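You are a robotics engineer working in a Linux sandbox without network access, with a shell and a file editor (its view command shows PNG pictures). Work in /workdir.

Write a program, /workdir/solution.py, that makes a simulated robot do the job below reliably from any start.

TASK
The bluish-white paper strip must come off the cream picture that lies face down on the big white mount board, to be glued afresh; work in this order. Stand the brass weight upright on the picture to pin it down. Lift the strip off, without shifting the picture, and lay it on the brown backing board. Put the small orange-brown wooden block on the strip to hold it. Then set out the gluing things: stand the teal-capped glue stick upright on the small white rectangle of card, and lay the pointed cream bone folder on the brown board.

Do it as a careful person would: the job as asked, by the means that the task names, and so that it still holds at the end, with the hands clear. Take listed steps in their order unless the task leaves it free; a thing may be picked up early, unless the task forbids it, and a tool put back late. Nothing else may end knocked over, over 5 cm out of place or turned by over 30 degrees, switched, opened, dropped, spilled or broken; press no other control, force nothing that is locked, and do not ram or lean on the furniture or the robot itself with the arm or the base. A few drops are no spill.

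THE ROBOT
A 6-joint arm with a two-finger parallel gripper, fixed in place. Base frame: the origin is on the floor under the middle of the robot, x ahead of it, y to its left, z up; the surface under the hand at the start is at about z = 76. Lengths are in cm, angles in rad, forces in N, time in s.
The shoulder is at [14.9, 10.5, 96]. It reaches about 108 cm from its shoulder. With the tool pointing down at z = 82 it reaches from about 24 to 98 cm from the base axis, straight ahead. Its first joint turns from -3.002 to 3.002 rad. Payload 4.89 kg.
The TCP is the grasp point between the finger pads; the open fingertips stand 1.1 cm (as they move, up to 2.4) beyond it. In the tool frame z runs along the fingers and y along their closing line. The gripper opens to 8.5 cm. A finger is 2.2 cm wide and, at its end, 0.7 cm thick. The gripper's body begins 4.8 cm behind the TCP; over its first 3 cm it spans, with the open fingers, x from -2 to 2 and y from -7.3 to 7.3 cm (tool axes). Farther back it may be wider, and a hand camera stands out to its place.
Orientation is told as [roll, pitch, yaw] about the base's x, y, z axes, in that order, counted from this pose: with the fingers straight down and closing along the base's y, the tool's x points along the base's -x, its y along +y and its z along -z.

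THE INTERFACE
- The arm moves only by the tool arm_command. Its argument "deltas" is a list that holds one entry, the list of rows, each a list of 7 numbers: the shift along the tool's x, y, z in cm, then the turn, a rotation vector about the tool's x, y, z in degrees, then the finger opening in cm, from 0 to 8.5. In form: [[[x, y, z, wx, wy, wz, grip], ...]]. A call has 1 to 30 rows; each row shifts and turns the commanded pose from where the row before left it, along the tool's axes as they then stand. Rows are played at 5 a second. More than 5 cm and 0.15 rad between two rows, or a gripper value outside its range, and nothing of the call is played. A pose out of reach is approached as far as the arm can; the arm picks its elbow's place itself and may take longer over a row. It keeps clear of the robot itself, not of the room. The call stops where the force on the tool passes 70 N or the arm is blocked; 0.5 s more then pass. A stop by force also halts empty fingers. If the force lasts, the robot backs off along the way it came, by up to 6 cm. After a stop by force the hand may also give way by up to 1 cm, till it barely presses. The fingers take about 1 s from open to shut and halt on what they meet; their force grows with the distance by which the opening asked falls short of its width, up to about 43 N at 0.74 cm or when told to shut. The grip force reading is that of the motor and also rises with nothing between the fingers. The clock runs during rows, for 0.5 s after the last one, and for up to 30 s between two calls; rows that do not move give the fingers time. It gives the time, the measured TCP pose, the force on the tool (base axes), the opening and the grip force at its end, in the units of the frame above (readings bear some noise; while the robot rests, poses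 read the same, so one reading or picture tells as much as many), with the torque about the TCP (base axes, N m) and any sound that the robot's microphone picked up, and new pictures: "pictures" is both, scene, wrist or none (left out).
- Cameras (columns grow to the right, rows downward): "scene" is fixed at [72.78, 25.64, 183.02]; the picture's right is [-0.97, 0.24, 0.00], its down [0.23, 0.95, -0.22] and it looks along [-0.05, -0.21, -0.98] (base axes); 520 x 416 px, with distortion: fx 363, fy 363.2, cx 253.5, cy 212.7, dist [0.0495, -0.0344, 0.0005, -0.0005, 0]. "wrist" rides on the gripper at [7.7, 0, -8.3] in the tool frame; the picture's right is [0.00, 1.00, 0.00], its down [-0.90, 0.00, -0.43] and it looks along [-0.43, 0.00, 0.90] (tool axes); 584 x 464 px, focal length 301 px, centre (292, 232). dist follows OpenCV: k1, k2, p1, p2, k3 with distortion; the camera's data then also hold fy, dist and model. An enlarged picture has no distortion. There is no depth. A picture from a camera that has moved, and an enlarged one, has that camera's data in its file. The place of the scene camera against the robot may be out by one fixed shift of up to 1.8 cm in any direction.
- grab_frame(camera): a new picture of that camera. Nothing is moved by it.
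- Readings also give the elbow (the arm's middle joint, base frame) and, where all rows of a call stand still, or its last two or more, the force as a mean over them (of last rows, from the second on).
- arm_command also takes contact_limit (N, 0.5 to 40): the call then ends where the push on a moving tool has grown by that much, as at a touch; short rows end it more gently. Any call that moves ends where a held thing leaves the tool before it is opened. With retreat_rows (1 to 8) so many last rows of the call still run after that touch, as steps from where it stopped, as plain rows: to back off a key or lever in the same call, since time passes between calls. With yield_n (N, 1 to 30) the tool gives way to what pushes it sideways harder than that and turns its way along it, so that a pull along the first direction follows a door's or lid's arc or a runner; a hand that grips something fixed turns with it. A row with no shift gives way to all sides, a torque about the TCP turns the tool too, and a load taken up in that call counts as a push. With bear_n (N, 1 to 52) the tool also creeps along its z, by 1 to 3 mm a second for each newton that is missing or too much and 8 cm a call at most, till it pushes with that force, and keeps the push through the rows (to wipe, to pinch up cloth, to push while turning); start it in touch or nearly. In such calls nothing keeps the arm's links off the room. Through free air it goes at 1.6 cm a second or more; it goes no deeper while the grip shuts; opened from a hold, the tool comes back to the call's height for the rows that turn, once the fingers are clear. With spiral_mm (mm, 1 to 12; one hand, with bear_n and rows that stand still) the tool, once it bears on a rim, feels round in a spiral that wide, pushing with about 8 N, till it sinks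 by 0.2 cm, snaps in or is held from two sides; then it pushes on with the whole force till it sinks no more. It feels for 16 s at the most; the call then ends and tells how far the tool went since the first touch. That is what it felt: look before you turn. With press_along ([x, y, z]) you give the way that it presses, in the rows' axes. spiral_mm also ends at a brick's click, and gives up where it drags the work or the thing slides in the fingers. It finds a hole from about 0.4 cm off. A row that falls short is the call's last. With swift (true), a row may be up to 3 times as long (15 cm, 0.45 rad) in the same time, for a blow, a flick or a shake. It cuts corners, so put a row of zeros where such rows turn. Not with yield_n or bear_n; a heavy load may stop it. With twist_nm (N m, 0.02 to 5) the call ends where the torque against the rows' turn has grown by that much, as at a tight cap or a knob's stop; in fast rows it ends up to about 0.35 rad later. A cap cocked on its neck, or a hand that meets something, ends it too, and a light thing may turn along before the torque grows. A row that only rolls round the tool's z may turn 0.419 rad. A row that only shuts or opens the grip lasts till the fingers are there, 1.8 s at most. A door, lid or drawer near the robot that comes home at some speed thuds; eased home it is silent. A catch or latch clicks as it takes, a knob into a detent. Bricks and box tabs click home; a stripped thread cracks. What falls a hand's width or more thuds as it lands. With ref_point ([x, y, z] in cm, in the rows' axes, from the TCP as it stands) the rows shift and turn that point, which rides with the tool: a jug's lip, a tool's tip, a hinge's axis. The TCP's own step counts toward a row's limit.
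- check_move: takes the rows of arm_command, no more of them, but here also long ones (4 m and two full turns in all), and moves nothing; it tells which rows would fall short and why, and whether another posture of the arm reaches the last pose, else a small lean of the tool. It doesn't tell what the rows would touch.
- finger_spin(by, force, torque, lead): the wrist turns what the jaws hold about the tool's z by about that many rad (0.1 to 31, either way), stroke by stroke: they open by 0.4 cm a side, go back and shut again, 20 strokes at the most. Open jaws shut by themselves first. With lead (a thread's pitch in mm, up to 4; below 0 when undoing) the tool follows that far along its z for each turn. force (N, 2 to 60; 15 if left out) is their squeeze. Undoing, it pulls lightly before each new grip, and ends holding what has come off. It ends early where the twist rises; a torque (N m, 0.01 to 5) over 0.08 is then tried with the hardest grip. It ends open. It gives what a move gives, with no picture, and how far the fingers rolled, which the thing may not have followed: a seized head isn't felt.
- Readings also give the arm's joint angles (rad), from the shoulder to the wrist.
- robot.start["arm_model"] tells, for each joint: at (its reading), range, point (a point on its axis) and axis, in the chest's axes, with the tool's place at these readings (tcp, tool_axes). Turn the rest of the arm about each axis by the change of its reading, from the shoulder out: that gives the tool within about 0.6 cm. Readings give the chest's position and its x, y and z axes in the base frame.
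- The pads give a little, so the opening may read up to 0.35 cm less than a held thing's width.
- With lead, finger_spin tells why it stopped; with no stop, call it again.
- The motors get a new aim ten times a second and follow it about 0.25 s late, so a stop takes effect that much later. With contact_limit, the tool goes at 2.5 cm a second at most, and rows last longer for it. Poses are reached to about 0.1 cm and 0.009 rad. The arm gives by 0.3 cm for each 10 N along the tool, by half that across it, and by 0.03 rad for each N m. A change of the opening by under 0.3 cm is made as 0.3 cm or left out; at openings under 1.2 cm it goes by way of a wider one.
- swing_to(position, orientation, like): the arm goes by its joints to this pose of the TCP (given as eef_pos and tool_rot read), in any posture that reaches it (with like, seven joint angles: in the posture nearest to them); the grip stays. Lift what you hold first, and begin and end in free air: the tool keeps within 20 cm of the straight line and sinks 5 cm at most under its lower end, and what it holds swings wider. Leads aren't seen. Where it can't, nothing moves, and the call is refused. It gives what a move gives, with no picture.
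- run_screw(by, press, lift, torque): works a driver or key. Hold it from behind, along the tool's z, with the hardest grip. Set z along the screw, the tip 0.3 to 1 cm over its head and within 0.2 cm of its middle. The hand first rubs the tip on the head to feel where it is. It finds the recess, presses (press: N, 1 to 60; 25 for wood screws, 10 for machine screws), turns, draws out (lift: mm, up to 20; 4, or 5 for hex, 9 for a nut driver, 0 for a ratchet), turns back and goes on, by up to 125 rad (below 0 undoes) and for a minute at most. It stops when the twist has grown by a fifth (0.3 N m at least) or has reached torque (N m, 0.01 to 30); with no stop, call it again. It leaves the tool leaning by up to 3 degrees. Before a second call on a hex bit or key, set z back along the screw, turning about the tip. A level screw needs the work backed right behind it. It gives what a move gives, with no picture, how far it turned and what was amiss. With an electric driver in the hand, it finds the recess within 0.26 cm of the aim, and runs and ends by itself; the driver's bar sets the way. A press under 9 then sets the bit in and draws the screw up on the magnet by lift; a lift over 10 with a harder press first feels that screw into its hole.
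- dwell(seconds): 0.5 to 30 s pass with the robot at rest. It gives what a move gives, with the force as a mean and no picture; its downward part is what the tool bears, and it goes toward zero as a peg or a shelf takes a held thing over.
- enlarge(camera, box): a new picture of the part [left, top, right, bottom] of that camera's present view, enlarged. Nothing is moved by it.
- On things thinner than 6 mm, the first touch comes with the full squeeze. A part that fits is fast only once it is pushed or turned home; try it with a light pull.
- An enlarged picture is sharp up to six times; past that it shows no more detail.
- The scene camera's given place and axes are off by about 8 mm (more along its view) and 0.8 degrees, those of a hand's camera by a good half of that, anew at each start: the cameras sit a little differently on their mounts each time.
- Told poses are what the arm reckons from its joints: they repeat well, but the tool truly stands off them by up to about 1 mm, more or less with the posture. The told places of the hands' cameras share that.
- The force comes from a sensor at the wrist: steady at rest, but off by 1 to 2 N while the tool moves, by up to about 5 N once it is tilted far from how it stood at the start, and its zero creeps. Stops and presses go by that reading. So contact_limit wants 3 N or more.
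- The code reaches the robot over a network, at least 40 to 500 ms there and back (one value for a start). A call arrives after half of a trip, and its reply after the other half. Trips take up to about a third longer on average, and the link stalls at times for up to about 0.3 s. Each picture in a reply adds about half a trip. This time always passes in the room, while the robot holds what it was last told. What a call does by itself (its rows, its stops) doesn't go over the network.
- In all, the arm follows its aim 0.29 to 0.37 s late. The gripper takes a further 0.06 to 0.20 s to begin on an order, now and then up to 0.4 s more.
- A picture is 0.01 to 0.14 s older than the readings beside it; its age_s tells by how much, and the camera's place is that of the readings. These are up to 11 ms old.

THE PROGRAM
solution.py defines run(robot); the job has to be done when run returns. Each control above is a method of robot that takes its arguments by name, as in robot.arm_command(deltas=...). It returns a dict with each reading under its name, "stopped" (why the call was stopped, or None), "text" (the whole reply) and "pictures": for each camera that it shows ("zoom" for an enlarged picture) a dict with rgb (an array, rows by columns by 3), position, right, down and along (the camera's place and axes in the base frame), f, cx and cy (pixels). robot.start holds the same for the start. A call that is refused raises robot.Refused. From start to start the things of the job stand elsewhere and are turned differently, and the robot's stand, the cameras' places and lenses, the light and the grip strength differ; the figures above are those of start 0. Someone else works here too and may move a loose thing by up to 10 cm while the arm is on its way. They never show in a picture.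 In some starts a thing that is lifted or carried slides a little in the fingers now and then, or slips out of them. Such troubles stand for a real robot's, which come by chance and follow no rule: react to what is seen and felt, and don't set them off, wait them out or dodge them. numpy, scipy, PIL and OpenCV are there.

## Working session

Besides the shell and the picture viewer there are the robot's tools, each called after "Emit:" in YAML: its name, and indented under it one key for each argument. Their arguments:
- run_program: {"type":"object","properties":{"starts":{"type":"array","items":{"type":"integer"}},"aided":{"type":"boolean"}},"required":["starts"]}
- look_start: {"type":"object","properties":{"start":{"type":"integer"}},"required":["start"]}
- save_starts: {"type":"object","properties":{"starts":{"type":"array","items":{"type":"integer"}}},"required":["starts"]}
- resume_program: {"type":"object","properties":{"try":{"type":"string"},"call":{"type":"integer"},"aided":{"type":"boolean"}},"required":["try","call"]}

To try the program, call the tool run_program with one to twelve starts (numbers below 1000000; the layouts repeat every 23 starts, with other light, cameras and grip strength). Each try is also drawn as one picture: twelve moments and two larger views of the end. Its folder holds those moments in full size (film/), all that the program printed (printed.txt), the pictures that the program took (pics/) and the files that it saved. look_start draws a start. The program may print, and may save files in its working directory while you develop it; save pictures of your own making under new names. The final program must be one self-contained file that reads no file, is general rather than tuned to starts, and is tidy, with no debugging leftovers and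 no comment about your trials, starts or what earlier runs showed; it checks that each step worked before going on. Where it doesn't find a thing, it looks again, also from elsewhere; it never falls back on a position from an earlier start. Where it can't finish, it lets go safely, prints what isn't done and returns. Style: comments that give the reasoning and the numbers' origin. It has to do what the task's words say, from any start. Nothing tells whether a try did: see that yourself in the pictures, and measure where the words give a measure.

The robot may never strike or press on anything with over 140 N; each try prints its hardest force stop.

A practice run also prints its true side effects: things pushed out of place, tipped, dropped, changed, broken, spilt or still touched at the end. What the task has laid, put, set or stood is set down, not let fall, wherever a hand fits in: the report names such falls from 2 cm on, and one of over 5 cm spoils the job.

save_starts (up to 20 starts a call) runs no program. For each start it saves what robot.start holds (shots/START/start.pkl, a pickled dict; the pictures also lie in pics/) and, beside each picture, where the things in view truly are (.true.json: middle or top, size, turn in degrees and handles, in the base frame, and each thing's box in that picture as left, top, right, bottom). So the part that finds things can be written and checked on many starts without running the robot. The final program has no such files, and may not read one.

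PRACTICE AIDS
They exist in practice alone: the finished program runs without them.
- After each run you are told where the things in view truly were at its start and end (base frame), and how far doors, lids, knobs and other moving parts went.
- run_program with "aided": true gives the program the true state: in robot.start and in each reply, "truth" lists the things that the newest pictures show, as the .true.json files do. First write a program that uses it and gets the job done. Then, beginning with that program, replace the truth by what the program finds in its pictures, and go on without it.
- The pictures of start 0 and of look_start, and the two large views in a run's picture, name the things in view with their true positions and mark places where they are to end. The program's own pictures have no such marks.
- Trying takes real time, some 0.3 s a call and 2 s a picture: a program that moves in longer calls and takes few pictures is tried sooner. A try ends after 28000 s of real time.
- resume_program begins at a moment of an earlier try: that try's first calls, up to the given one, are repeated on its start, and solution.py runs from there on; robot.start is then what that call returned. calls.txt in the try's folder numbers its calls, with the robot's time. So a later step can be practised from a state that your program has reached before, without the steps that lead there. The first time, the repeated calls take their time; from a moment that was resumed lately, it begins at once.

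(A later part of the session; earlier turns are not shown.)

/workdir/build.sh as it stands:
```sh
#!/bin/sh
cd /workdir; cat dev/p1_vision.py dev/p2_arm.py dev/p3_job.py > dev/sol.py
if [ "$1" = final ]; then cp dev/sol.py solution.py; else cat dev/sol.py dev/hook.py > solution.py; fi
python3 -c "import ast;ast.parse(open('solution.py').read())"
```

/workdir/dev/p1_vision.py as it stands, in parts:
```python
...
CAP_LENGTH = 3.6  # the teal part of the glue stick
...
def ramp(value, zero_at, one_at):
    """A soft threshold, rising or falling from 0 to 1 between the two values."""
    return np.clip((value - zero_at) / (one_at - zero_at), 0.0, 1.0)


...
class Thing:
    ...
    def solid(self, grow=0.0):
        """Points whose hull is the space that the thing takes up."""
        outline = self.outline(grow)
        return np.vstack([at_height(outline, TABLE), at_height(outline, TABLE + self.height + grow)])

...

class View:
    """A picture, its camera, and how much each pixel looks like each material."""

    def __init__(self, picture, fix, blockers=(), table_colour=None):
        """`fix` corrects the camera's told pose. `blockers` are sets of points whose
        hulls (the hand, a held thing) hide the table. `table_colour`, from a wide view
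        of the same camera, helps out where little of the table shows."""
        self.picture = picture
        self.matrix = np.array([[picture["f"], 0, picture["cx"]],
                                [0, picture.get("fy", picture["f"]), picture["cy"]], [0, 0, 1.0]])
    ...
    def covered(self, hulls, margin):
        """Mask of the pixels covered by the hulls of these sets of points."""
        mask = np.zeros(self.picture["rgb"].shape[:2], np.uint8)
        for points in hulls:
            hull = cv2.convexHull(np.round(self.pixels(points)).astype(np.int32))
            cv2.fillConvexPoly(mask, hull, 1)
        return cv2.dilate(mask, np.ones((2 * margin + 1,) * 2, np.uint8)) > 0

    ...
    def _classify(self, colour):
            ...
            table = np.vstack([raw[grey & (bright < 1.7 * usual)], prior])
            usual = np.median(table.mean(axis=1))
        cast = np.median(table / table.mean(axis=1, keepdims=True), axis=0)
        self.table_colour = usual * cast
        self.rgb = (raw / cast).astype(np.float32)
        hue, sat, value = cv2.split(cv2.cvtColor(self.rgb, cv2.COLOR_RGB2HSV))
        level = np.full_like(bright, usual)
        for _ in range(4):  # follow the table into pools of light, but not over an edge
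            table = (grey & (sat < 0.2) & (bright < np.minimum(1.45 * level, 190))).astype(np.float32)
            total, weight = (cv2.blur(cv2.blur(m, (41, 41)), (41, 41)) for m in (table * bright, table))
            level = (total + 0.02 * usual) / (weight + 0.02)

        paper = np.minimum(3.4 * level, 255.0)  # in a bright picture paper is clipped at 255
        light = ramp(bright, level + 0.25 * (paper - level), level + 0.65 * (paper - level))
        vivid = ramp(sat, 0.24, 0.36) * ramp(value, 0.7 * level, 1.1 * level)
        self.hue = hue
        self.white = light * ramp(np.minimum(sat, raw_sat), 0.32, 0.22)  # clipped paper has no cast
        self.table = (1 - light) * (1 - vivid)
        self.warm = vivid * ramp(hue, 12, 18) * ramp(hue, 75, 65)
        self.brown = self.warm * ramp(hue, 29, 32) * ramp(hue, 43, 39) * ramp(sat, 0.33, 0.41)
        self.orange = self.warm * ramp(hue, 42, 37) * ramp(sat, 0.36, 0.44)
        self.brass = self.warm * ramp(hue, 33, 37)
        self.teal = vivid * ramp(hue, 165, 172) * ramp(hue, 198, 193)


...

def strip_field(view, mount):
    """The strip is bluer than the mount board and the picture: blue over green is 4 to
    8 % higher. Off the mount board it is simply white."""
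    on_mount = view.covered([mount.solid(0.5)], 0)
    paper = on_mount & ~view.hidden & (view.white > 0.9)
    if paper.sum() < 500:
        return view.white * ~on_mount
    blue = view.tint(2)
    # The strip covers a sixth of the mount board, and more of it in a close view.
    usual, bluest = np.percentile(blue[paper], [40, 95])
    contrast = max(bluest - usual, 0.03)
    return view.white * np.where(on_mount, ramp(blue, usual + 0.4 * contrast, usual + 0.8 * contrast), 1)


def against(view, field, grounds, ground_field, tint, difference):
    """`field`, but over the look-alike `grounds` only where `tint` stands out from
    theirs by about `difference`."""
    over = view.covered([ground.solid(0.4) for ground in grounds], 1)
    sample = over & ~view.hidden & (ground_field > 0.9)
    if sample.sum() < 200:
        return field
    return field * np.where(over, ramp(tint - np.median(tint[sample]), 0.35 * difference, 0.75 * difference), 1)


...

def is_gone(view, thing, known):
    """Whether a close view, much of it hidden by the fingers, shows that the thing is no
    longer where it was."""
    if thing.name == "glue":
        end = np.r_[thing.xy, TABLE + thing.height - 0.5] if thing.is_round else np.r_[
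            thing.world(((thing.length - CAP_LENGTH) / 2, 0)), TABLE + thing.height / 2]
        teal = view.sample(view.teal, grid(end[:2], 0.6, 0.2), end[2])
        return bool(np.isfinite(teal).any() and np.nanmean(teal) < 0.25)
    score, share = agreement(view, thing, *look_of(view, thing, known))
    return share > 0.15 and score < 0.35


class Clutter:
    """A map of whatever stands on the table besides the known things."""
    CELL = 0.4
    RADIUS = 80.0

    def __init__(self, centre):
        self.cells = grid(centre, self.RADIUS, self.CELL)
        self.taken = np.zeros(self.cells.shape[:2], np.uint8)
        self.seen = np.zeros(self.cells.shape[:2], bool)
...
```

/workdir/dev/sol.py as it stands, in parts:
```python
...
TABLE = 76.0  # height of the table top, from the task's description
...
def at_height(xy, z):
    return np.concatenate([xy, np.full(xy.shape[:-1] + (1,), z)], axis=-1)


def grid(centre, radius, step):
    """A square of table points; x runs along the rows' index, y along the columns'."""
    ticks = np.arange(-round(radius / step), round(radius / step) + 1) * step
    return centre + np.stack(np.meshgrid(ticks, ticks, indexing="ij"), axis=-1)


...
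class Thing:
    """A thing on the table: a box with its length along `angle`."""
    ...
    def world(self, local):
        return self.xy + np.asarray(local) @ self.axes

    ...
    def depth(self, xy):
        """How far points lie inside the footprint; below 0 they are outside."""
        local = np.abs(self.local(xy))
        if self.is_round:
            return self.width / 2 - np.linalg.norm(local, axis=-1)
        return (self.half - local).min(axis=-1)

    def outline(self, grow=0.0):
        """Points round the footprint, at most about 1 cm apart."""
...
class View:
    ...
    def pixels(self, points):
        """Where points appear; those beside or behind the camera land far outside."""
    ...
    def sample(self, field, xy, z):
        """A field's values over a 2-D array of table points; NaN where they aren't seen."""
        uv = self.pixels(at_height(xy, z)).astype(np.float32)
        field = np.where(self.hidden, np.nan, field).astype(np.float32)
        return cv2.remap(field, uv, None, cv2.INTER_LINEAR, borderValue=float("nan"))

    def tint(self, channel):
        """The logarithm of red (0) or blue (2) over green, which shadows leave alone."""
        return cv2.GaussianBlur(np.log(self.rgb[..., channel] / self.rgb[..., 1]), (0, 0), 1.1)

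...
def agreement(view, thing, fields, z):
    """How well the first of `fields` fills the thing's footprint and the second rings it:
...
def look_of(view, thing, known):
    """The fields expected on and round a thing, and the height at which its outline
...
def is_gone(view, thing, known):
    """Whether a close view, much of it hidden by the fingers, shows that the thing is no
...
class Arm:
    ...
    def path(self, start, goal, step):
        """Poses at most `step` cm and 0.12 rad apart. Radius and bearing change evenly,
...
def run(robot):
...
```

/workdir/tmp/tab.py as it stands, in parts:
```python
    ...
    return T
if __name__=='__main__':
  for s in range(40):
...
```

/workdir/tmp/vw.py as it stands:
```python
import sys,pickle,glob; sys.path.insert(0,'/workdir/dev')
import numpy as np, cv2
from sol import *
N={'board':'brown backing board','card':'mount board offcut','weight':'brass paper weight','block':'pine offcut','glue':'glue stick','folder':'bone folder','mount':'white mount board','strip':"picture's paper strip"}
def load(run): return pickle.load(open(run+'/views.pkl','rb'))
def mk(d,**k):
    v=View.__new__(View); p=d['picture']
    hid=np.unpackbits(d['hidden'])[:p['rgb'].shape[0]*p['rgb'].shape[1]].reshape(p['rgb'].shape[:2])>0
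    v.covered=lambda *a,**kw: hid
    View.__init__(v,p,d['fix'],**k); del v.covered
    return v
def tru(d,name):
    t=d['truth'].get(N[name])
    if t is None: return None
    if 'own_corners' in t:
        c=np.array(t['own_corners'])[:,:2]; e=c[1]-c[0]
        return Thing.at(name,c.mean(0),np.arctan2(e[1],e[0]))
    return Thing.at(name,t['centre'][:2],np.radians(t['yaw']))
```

```bash
cd /workdir && cat > tmp/show.py <<'EOF'
import sys; sys.path.insert(0,'/workdir/tmp')
from vw import *
def known_of(d): return {n:Thing(**t) for n,t in d['known'].items()}
def panel(run,i,name):
    d=load(run)[i]; v=mk(d,table_colour=d['colour']); kn=known_of(d); th=kn[name]
    img=d['picture']['rgb'][...,::-1].copy()
    if name=='glue': f=v.teal; z=TABLE+th.height; txt='gone %s'%is_gone(v,th,kn)
    else:
        fields,z=look_of(v,th,kn); f=fields[0]; txt='%.2f %.2f'%agreement(v,th,fields,z)
    g=np.repeat((f*255).astype(np.uint8)[...,None],3,2); g[v.hidden]=(g[v.hidden]*0.5+(0,60,0)).astype(np.uint8)
    for im in (img,g):
        for p in v.pixels(at_height(th.outline(),z)): cv2.circle(im,tuple(np.round(p).astype(int)),2,(0,0,255),-1)
        t=tru(d,name)
        if t is not None:
            for p in v.pixels(at_height(t.outline(),z)): cv2.circle(im,tuple(np.round(p).astype(int)),1,(255,0,0),-1)
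    cv2.putText(img,'%s v%d %s %s'%(run[-10:],i,name,txt),(5,20),0,0.6,(0,255,255),2)
    return np.hstack([img,g])
if __name__=='__main__':
    out=sys.argv[1]; ps=[]
    for a in sys.argv[2:]:
        r,i,n=a.split(':'); ps.append(panel('runs/'+r,int(i),n))
    if len(ps)>2:
        if len(ps)%2: ps.append(ps[0]*0)
        im=np.vstack([np.hstack(ps[k:k+2]) for k in range(0,len(ps),2)]); im=cv2.resize(im,None,fx=0.72,fy=0.72,interpolation=cv2.INTER_AREA)
    else: im=np.vstack(ps)
    cv2.imwrite(out,im)
EOF
python3 tmp/show.py tmp/a.png 020_start3:28:block 020_start5:24:glue 020_start7:13:strip 020_start3:3:strip 020_start3:4:strip 020_start3:13:strip; grep -n "gone?" runs/020_start*/log.txt | awk '{print $1,$3,$5,$6,$7,$8}' | sed 's/runs\/020_//;s/\/log.txt//' | column -c 200
```

```text
bash: column: command not found
```

View /workdir/tmp/a.png

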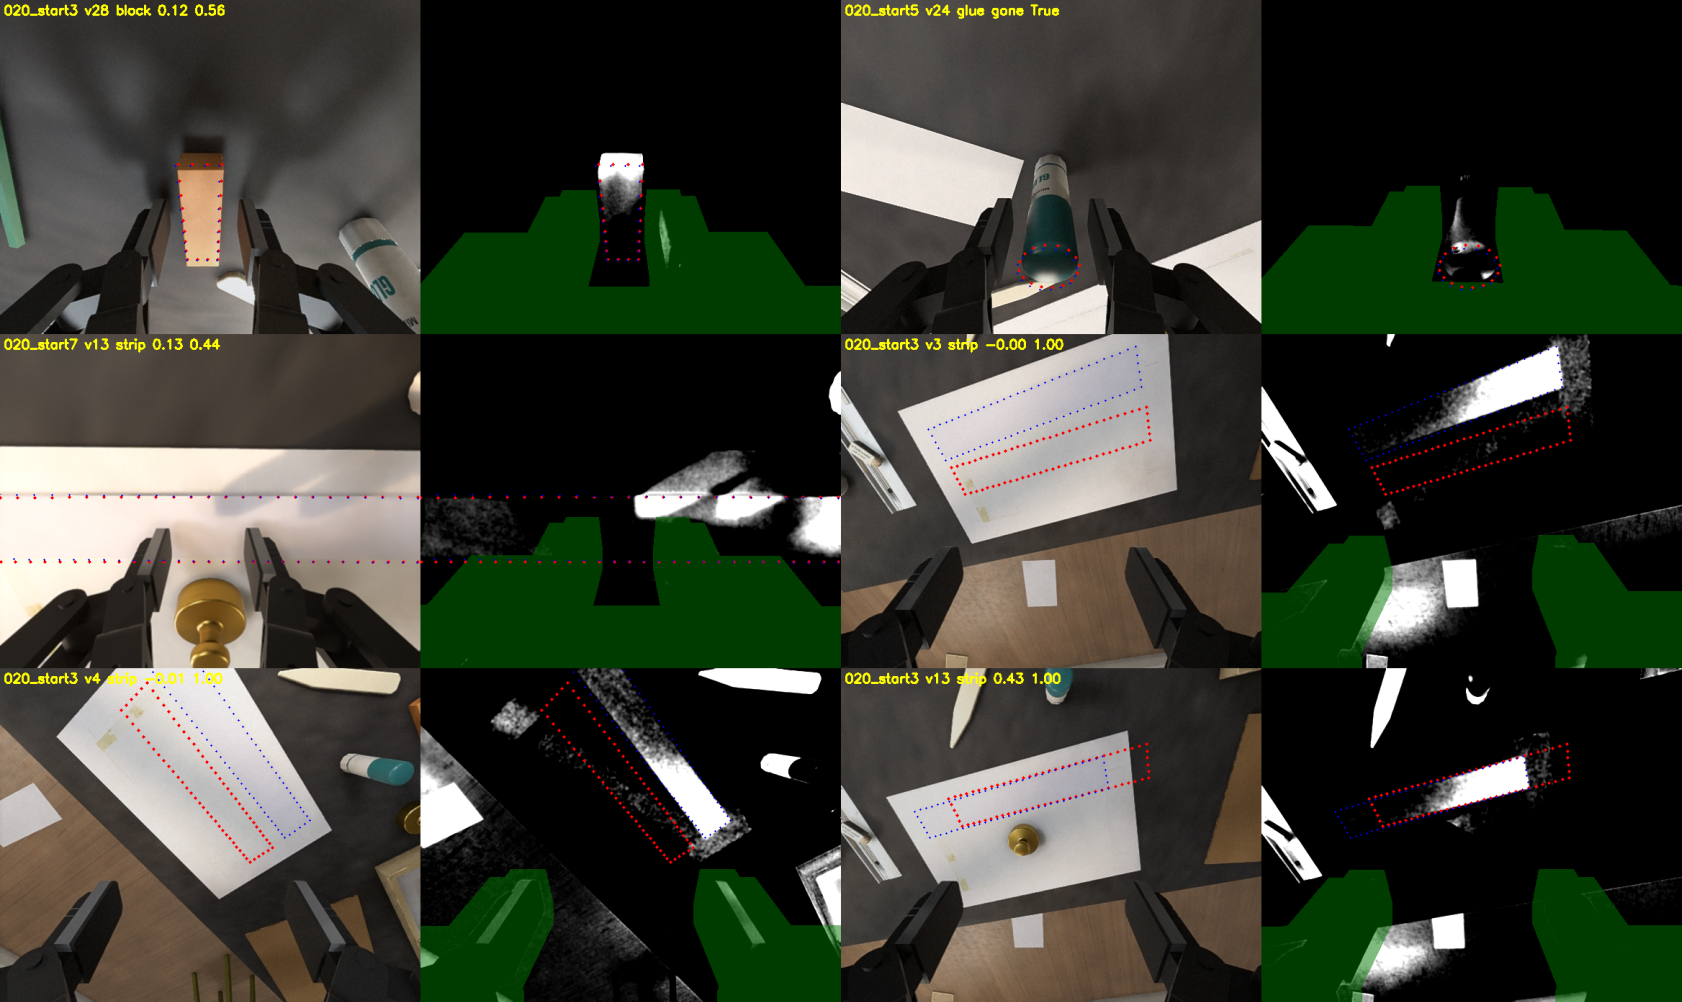

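```bash
cd /workdir && cat > tmp/s1.py <<'EOF'
import sys; sys.path.insert(0,'/workdir/tmp')
from vw import *
import glob
rows=[]
for run in sorted(glob.glob('runs/013_*')+glob.glob('runs/020_*')):
    try: V=load(run)
    except Exception as e: continue
    for i in (0,3):
        if i>=len(V): continue
        d=V[i]
        if 'colour' not in d: d['colour']=None
        m=tru(d,'mount'); s=tru(d,'strip')
        if m is None or s is None: continue
        v=mk(d)
        pts=m.world(grid(np.zeros(2),19,0.2)[:, 30:-30])
        pts=np.ascontiguousarray(pts.transpose(1,0,2))
        r,b=v.sample(v.tint(0),pts,TABLE+.1),v.sample(v.tint(2),pts,TABLE+.1)
        raw=np.stack([v.sample(d['picture']['rgb'][...,c].astype(float),pts,TABLE+.1) for c in range(3)],-1)
        ins=s.depth(pts)>0.6; out=(s.depth(pts)<-0.6)&(s.depth(pts)>-2.0)&(m.depth(pts)>0.5); pap=(s.depth(pts)<-0.6)&(m.depth(pts)>0.8)
        ok=np.isfinite(r)&pap
        A=np.cov(r[ok],b[ok]); w,U=np.linalg.eigh(A)
        print(run[5:],i,'d r %.3f b %.3f'%(np.nanmean(r[ins])-np.nanmean(r[out]),np.nanmean(b[ins])-np.nanmean(b[out])),'pap sd',np.sqrt(w).round(3),'main',U[:,1].round(2),'rgb',np.nanmedian(raw[pap],0))
        def sh(x): return np.repeat(np.clip(128+(np.nan_to_num(x-np.nanmedian(x[pap])))*1500,0,255).astype(np.uint8)[...,None],3,2)
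        if i==0: rows.append(np.hstack([np.nan_to_num(raw[...,::-1]).astype(np.uint8),sh(b),sh(r),sh(b+r)]))
if len(rows)%2: rows.append(rows[0]*0)
cv2.imwrite('tmp/a.png',np.vstack([np.hstack(rows[k:k+2]) for k in range(0,len(rows),2)]))
EOF
python3 tmp/s1.py
```

```text
013_start1 0 d r -0.004 b 0.045 pap sd [0.005 0.016] main [-0.15  0.99] rgb [204.25    200.71875 198.4375 ]
013_start1 3 d r -0.004 b 0.041 pap sd [0.005 0.015] main [-0.16  0.99] rgb [218.78125 215.3125  212.84375]
013_start2 0 d r -0.004 b 0.046 pap sd [0.006 0.017] main [-0.12  0.99] rgb [204.95703 202.30469 193.97266]
013_start2 3 d r -0.005 b 0.047 pap sd [0.005 0.009] main [0. 1.] rgb [204.67578 201.8125  193.58984]
013_start3 0 d r 0.003 b 0.039 pap sd [0.009 0.025] main [-0.52  0.86] rgb [182.35547 178.3418  175.875  ]
013_start3 3 d r 0.015 b 0.027 pap sd [0.009 0.029] main [-0.4   0.92] rgb [200.1875  196.32129 190.26953]
013_start4 0 d r -0.001 b 0.045 pap sd [0.005 0.012] main [-0.18  0.98] rgb [221.54688 211.8125  201.66211]
013_start4 3 d r -0.002 b 0.047 pap sd [0.006 0.011] main [-0.2   0.98] rgb [207.76074 198.625   188.97852]
013_start5 0 d r -0.002 b 0.044 pap sd [0.005 0.017] main [-0.16  0.99] rgb [239.9043  232.5     225.11719]
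013_start5 3 d r 0.005 b 0.037 pap sd [0.006 0.016] main [-0.24  0.97] rgb [252.00977 244.8125  237.43066]
013_start6 0 d r 0.010 b 0.045 pap sd [0.015 0.019] main [-0.48  0.88] rgb [250.5     205.72656 177.0625 ]
013_start6 3 d r nan b nan pap sd [nan nan] main [nan nan] rgb [nan nan nan]
013_start7 0 d r 0.004 b 0.038 pap sd [0.007 0.019] main [-0.28  0.96] rgb [202.53857 192.4375  181.28174]
013_start7 3 d r 0.009 b 0.033 pap sd [0.008 0.017] main [-0.29  0.96] rgb [216.     206.     193.6875]
013_start8 0 d r -0.004 b 0.035 pap sd [0.005 0.018] main [-0.13  0.99] rgb [218.82422 219.0625  216.21875]
013_start8 3 d r nan b nan pap sd [nan nan] main [nan nan] rgb [nan nan nan]
020_start1 0 d r -0.004 b 0.045 pap sd [0.005 0.016] main [-0.15  0.99] rgb [204.125   200.61914 198.29688]
020_start1 3 d r -0.004 b 0.046 pap sd [0.005 0.016] main [-0.17  0.98] rgb [218.     214.5625 212.0625]
020_start3 0 d r 0.003 b 0.039 pap sd [0.009 0.026] main [-0.52  0.86] rgb [182.30762 178.28613 175.7793 ]
020_start3 3 d r 0.005 b 0.036 pap sd [0.009 0.024] main [-0.49  0.87] rgb [192.1582  187.81738 184.875  ]
020_start5 0 d r -0.002 b 0.044 pap sd [0.005 0.017] main [-0.15  0.99] rgb [239.87842 232.47266 225.09375]
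020_start5 3 d r -0.002 b 0.037 pap sd [0.005 0.016] main [-0.15  0.99] rgb [244.70605 237.7539  230.58203]
020_start6 0 d r 0.008 b 0.045 pap sd [0.015 0.018] main [-0.39  0.92] rgb [249.84375 205.      176.59375]
020_start6 3 d r 0.021 b 0.046 pap sd [0.017 0.022] main [-0.97  0.24] rgb [254.34326 209.9873  180.6875 ]
020_start7 0 d r 0.004 b 0.038 pap sd [0.007 0.019] main [-0.28  0.96] rgb [202.625   192.5625  181.42773]
020_start7 3 d r 0.014 b 0.033 pap sd [0.01  0.018] main [-0.36  0.93] rgb [219.4707  208.90625 196.93848]
020_start8 0 d r -0.004 b 0.035 pap sd [0.005 0.018] main [-0.13  0.99] rgb [218.83594 219.05664 216.23633]
020_start8 3 d r -0.004 b 0.039 pap sd [0.005 0.017] main [-0.13  0.99] rgb [206.      206.18262 203.46875]
numpy/lib/_function_base_impl.py:571: RuntimeWarning: Mean of empty slice.
  avg = a.mean(axis, **keepdims_kw)
numpy/_core/_methods.py:136: RuntimeWarning: invalid value encountered in divide
  ret = um.true_divide(
/workdir/tmp/s1.py:21: RuntimeWarning: Degrees of freedom <= 0 for slice
  A=np.cov(r[ok],b[ok]); w,U=np.linalg.eigh(A)
numpy/lib/_function_base_impl.py:2914: RuntimeWarning: divide by zero encountered in divide
  c *= np.true_divide(1, fact)
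numpy/lib/_function_base_impl.py:2914: RuntimeWarning: invalid value encountered in multiply
  c *= np.true_divide(1, fact)
/workdir/tmp/s1.py:22: RuntimeWarning: Mean of empty slice
  print(run[5:],i,'d r %.3f b %.3f'%(np.nanmean(r[ins])-np.nanmean(r[out]),np.nanmean(b[ins])-np.nanmean(b[out])),'pap sd',np.sqrt(w).round(3),'main',U[:,1].round(2),'rgb',np.nanmedian(raw[pap],0))
numpy/lib/_nanfunctions_impl.py:1216: RuntimeWarning: All-NaN slice encountered
  return fnb._ureduce(a, func=_nanmedian, keepdims=keepdims,
```

View /workdir/tmp/a.png

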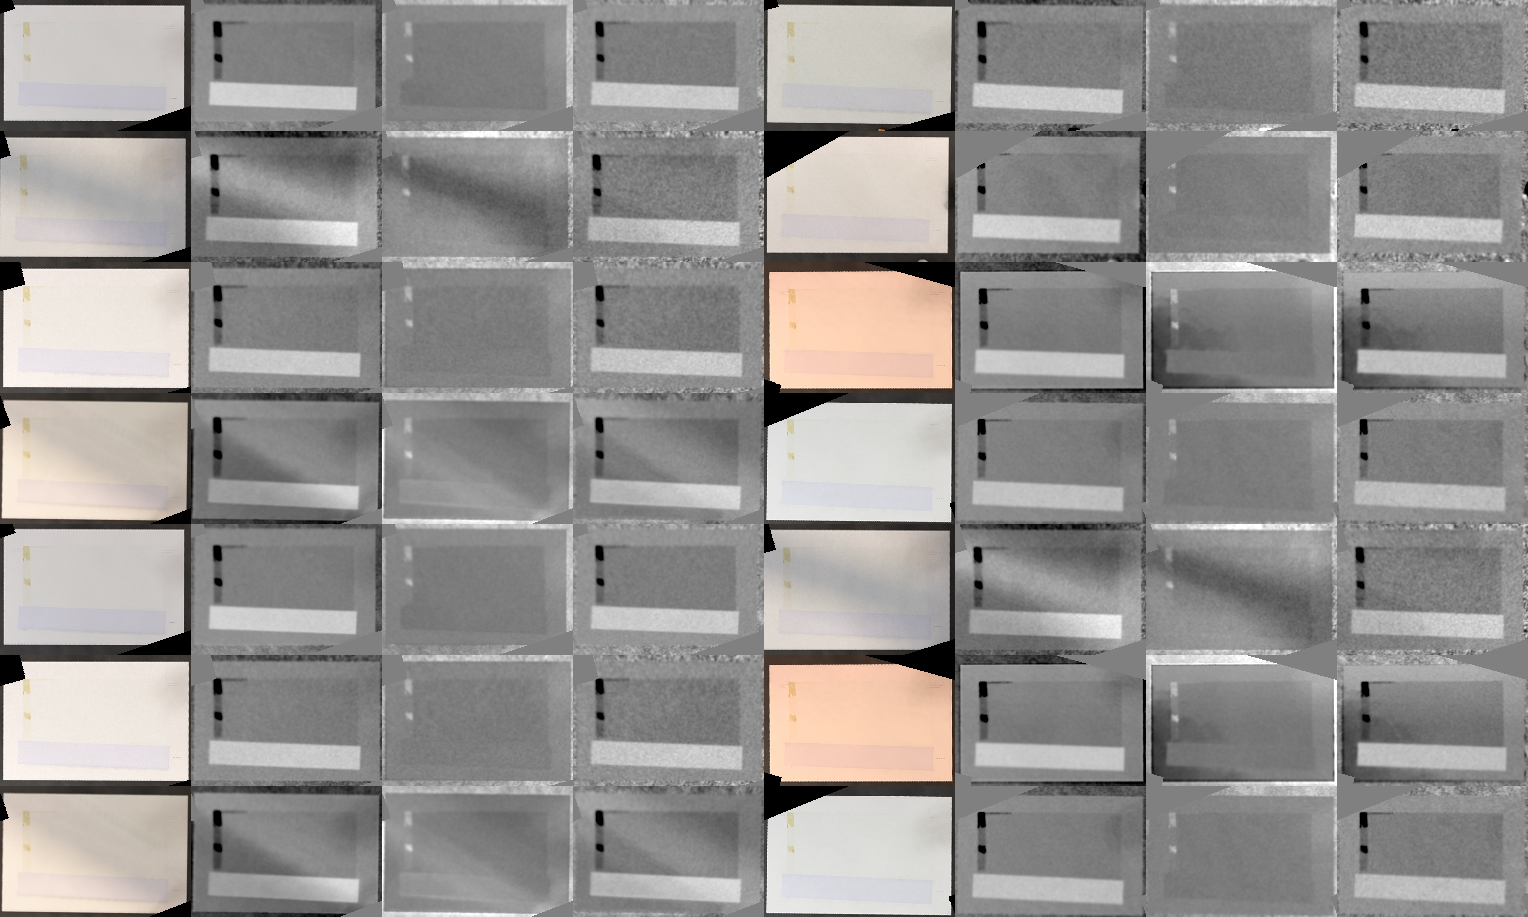

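```bash
cd /workdir && python3 - <<'EOF'
import re
s=open('dev/p1_vision.py').read()
a=s.index('def strip_field'); b=s.index('def against')
s=s[:a]+'''def strip_field(view, mount):
    """The strip is 4 % bluer than the mount board and the picture. So are shadows, but
    they also lack as much red, hence the sum of both tints. Elsewhere it is simply white."""
    on_mount = view.covered([mount.solid(0.5)], 0)
    paper = on_mount & ~view.hidden & (view.white > 0.9)
    if paper.sum() < 500:
        return view.white * ~on_mount
    violet = cv2.GaussianBlur(view.tint(2) + view.tint(0), (0, 0), 1.5)
    # The strip covers a sixth of the mount board, and more of it in a close view.
    usual = np.percentile(violet[paper], 35)
    level = np.full_like(violet, usual)
    for _ in range(4):
        level = local_mean(violet, paper & (np.abs(violet - level) < 0.015), usual)
    return view.white * np.where(on_mount, ramp(violet - level, 0.012, 0.028), 1)


'''+s[b:]
s=s.replace('''            table = (grey & (sat < 0.2) & (bright < np.minimum(1.45 * level, 190))).astype(np.float32)
            total, weight = (cv2.blur(cv2.blur(m, (41, 41)), (41, 41)) for m in (table * bright, table))
            level = (total + 0.02 * usual) / (weight + 0.02)
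''','''            level = local_mean(bright, grey & (sat < 0.2) & (bright < np.minimum(1.45 * level, 190)), usual)
''')
s=s.replace('''class View:
''','''def local_mean(values, mask, default):
    """The mean of the masked pixels within some 40 px, or `default` far from any."""
    total, weight = (cv2.blur(cv2.blur(m.astype(np.float32), (41, 41)), (41, 41)) for m in (mask * values, mask))
    return (total + 0.02 * default) / (weight + 0.02)


class View:
''',1)
s=s.replace('''        self.teal = vivid * ramp(hue, 165, 172) * ramp(hue, 198, 193)''','''        self.teal = (ramp(sat, 0.24, 0.36) * ramp(value, 0.3 * level, 0.5 * level)  # dark in the hand's shadow
                     * ramp(hue, 165, 172) * ramp(hue, 198, 193))''')
a=s.index('def is_gone'); b=s.index('class Clutter')
s=s[:a]+'''def is_gone(view, thing, known):
    """Whether a close view, much of it hidden by the fingers, shows that the thing is no
    longer where it was."""
    if thing.name == "glue":
        if thing.is_round:
            cap = np.maximum(thing.solid(), (-np.inf, -np.inf, TABLE + thing.height - CAP_LENGTH))
        else:
            cap = replace(thing, xy=thing.world(((thing.length - CAP_LENGTH) / 2, 0)), length=CAP_LENGTH).solid()
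        teal = view.teal[view.covered([cap], 0) & ~view.hidden]
        return teal.size > 100 and teal.mean() < 0.3
    fields, z = look_of(view, thing, known)
    # Glare can wash a thing's colour out; it then still differs from the table round it.
    (score, share), (contrast, _) = (agreement(view, thing, f, z) for f in (fields, (1 - view.table, view.table)))
    return share > 0.15 and max(score, contrast) < 0.35


'''+s[b:]
open('dev/p1_vision.py','w').write(s)
EOF
./build.sh; sed -i "s/c=np.array(t\['own_corners'\])\[:,:2\]; e=c\[1\]-c\[0\]/c=np.array(t['own_corners'])[:,:2]; e=c[1]-c[0]/" tmp/vw.py
python3 - <<'EOF'
import sys; sys.path.insert(0,'/workdir/tmp')
from vw import *
d=load('/workdir/runs/020_start1')[0]
for n in ('card','mount','board','block','folder'): print(d['truth'][N[n]] if N[n] in d['truth'] else None)
EOF
python3 tmp/show.py tmp/a.png 020_start3:28:block 020_start5:24:glue 020_start7:13:strip 020_start3:3:strip 020_start6:3:strip 020_start3:13:strip
```

```text
{'name': 'mount board offcut', 'centre': [55.0, -32.3, 76.1], 'size': [8.0, 17.0, 0.1], 'yaw': 91.0, 'tilt': 0, 'foot_top_z': [76.0, 76.1]}
{'name': 'white mount board', 'centre': [87.4, -26.8, 76.1], 'size': [36.5, 23.4, 0.1], 'yaw': 92.0, 'tilt': 0, 'foot_top_z': [76.0, 76.1]}
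{'name': 'brown backing board', 'centre': [93.6, 17.0, 76.1], 'size': [36.5, 23.4, 0.3], 'yaw': -95.0, 'tilt': 0, 'foot_top_z': [76.0, 76.3]}
{'name': 'pine offcut', 'centre': [58.7, -21.0, 76.7], 'size': [7.5, 2.0, 1.4], 'yaw': -56.0, 'tilt': 0, 'foot_top_z': [76.0, 77.4]}
{'name': 'bone folder', 'centre': [59.7, -40.9, 76.3], 'size': [15.1, 2.2, 0.6], 'yaw': -168.0, 'tilt': 0, 'foot_top_z': [76.0, 76.6]}
```

View /workdir/tmp/a.png

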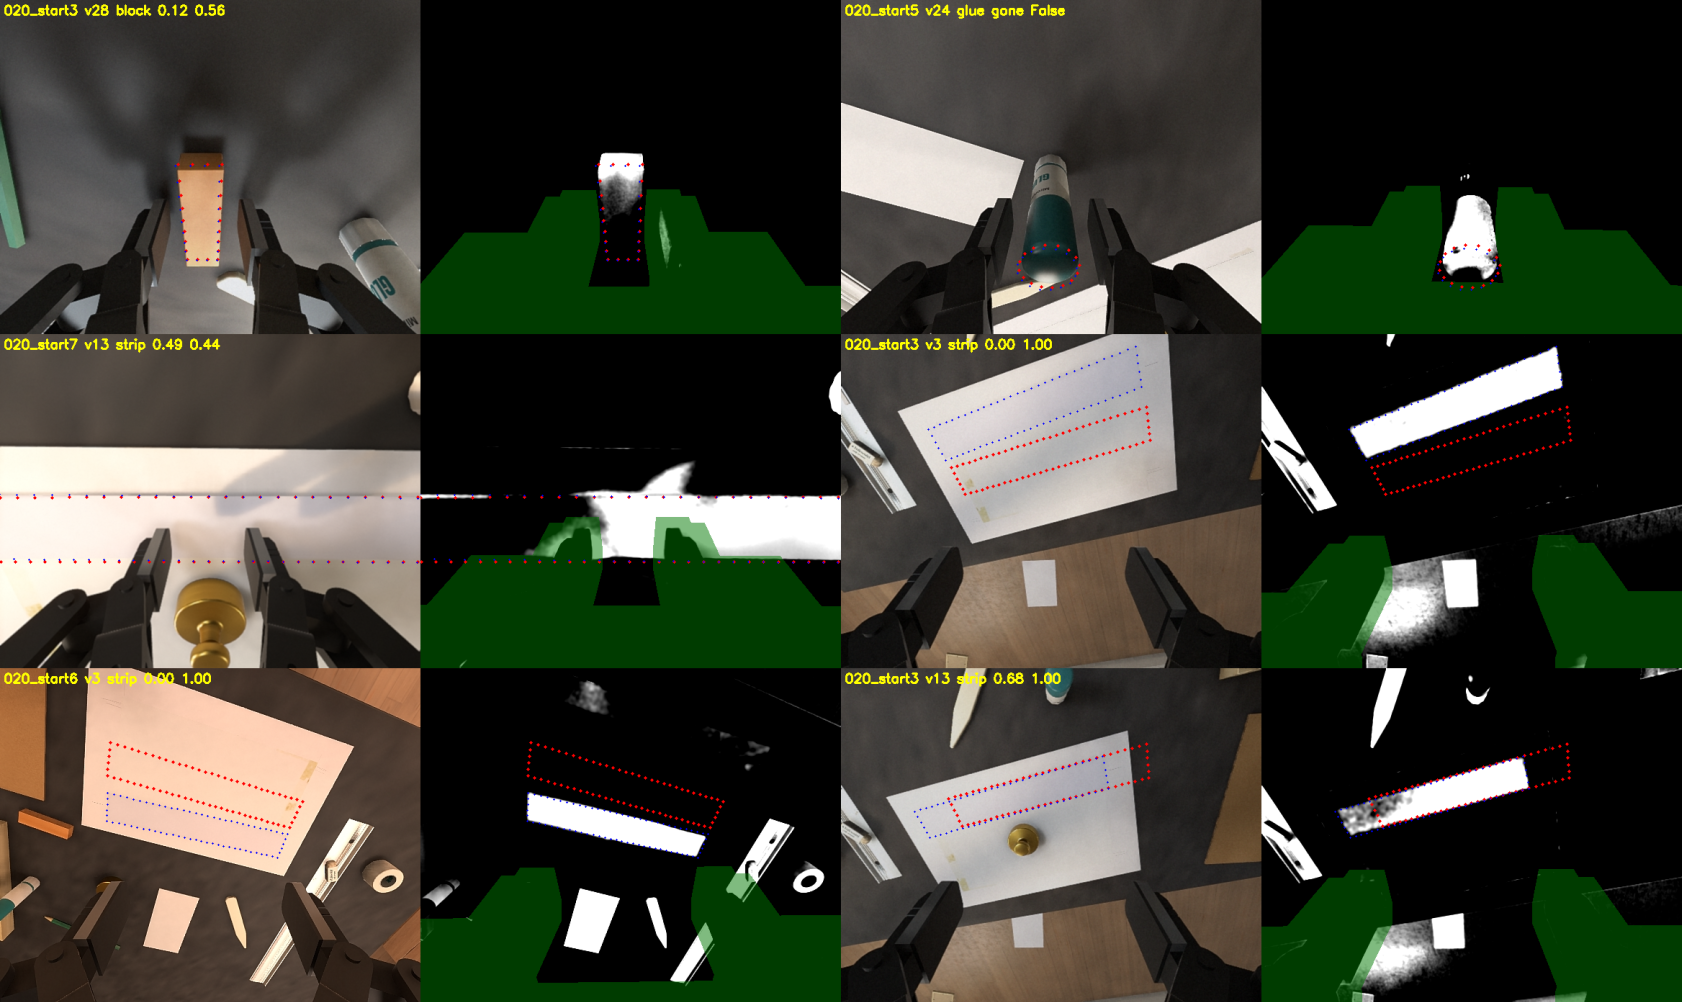

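```bash
cd /workdir && ls shots/3 shots/3/pics && cat > tmp/s2.py <<'EOF'
import sys; sys.path.insert(0,'/workdir/tmp')
from vw import *
import json
for s in range(80):
    st=pickle.load(open(f'shots/{s}/start.pkl','rb')); out=[]
    for cam in ('wrist','scene'):
        rgb=st['pictures'][cam]['rgb']; v=View(st['pictures'][cam],np.zeros(6))
        w=cv2.erode((v.white>0.9).astype(np.uint8),np.ones((7,7)))>0
        if w.sum()<300: out.append('%s -'%cam); continue
        px=rgb[w]; out.append('%s %s clip %s'%(cam,np.median(px,0).astype(int),(px>=252).mean(0).round(2)))
        if cam=='wrist': flag=(px>=252).mean(0).max()>0.2
    if flag: print(s,*out)
    flag=False
EOF
python3 tmp/s2.py
```

```text
shots/3:
pics
start.pkl

shots/3/pics:
000_scene.json
000_scene.png
000_scene.true.json
000_wrist.json
000_wrist.png
000_wrist.true.json
5 wrist [255 251 247] clip [0.91 0.47 0.03] scene [222 213 206] clip [0.01 0.01 0.01]
6 wrist [255 216 188] clip [0.98 0.02 0.  ] scene [245 236 224] clip [0.26 0.03 0.02]
7 wrist [255 255 254] clip [0.92 0.86 0.68] scene [230 220 204] clip [0. 0. 0.]
9 wrist [255 255 255] clip [0.92 0.92 0.83] scene [240 225 208] clip [0.15 0.04 0.1 ]
16 wrist [251 223 186] clip [0.48 0.39 0.36] scene [229 213 200] clip [0.28 0.19 0.11]
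29 wrist [251 246 250] clip [0.49 0.02 0.25] scene [238 221 216] clip [0.05 0.   0.  ]
39 wrist [254 254 253] clip [0.73 0.72 0.58] scene [203 196 184] clip [0.02 0.01 0.  ]
45 wrist [253 249 231] clip [0.57 0.44 0.21] scene [210 205 187] clip [0.   0.02 0.02]
46 wrist [254 248 242] clip [0.63 0.33 0.12] scene [207 200 191] clip [0. 0. 0.]
47 wrist [104 101  96] clip [0.39 0.37 0.2 ] scene [243 235 225] clip [0.3  0.01 0.  ]
48 wrist [254 251 249] clip [0.57 0.47 0.36] scene [236 230 214] clip [0.45 0.46 0.45]
50 wrist [254 248 235] clip [0.69 0.41 0.21] scene [220 205 191] clip [0.02 0.01 0.  ]
51 wrist [255 227 182] clip [0.94 0.37 0.35] scene [213 208 190] clip [0.01 0.01 0.  ]
56 wrist [247 244 242] clip [0.42 0.37 0.35] scene [202 195 186] clip [0. 0. 0.]
58 wrist [250 240 235] clip [0.44 0.23 0.15] scene [255 255 253] clip [0.97 0.95 0.59]
60 wrist [255 247 231] clip [0.88 0.15 0.04] scene [234 236 236] clip [0.12 0.14 0.38]
61 wrist [252 253 253] clip [0.54 0.54 0.56] scene [174 172 168] clip [0. 0. 0.]
62 wrist [89 93 93] clip [0.16 0.21 0.2 ] scene [213 216 214] clip [0. 0. 0.]
66 wrist [255 255 255] clip [0.98 0.94 0.88] scene [252 227 204] clip [0.53 0.36 0.  ]
67 wrist [253 253 250] clip [0.7  0.58 0.48] scene [241 224 202] clip [0.   0.04 0.07]
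70 wrist [253 233 210] clip [0.6  0.07 0.  ] scene [229 215 201] clip [0.03 0.01 0.  ]
76 wrist [88 83 82] clip [0.21 0.13 0.11] scene [247 224 205] clip [0.43 0.24 0.01]
```

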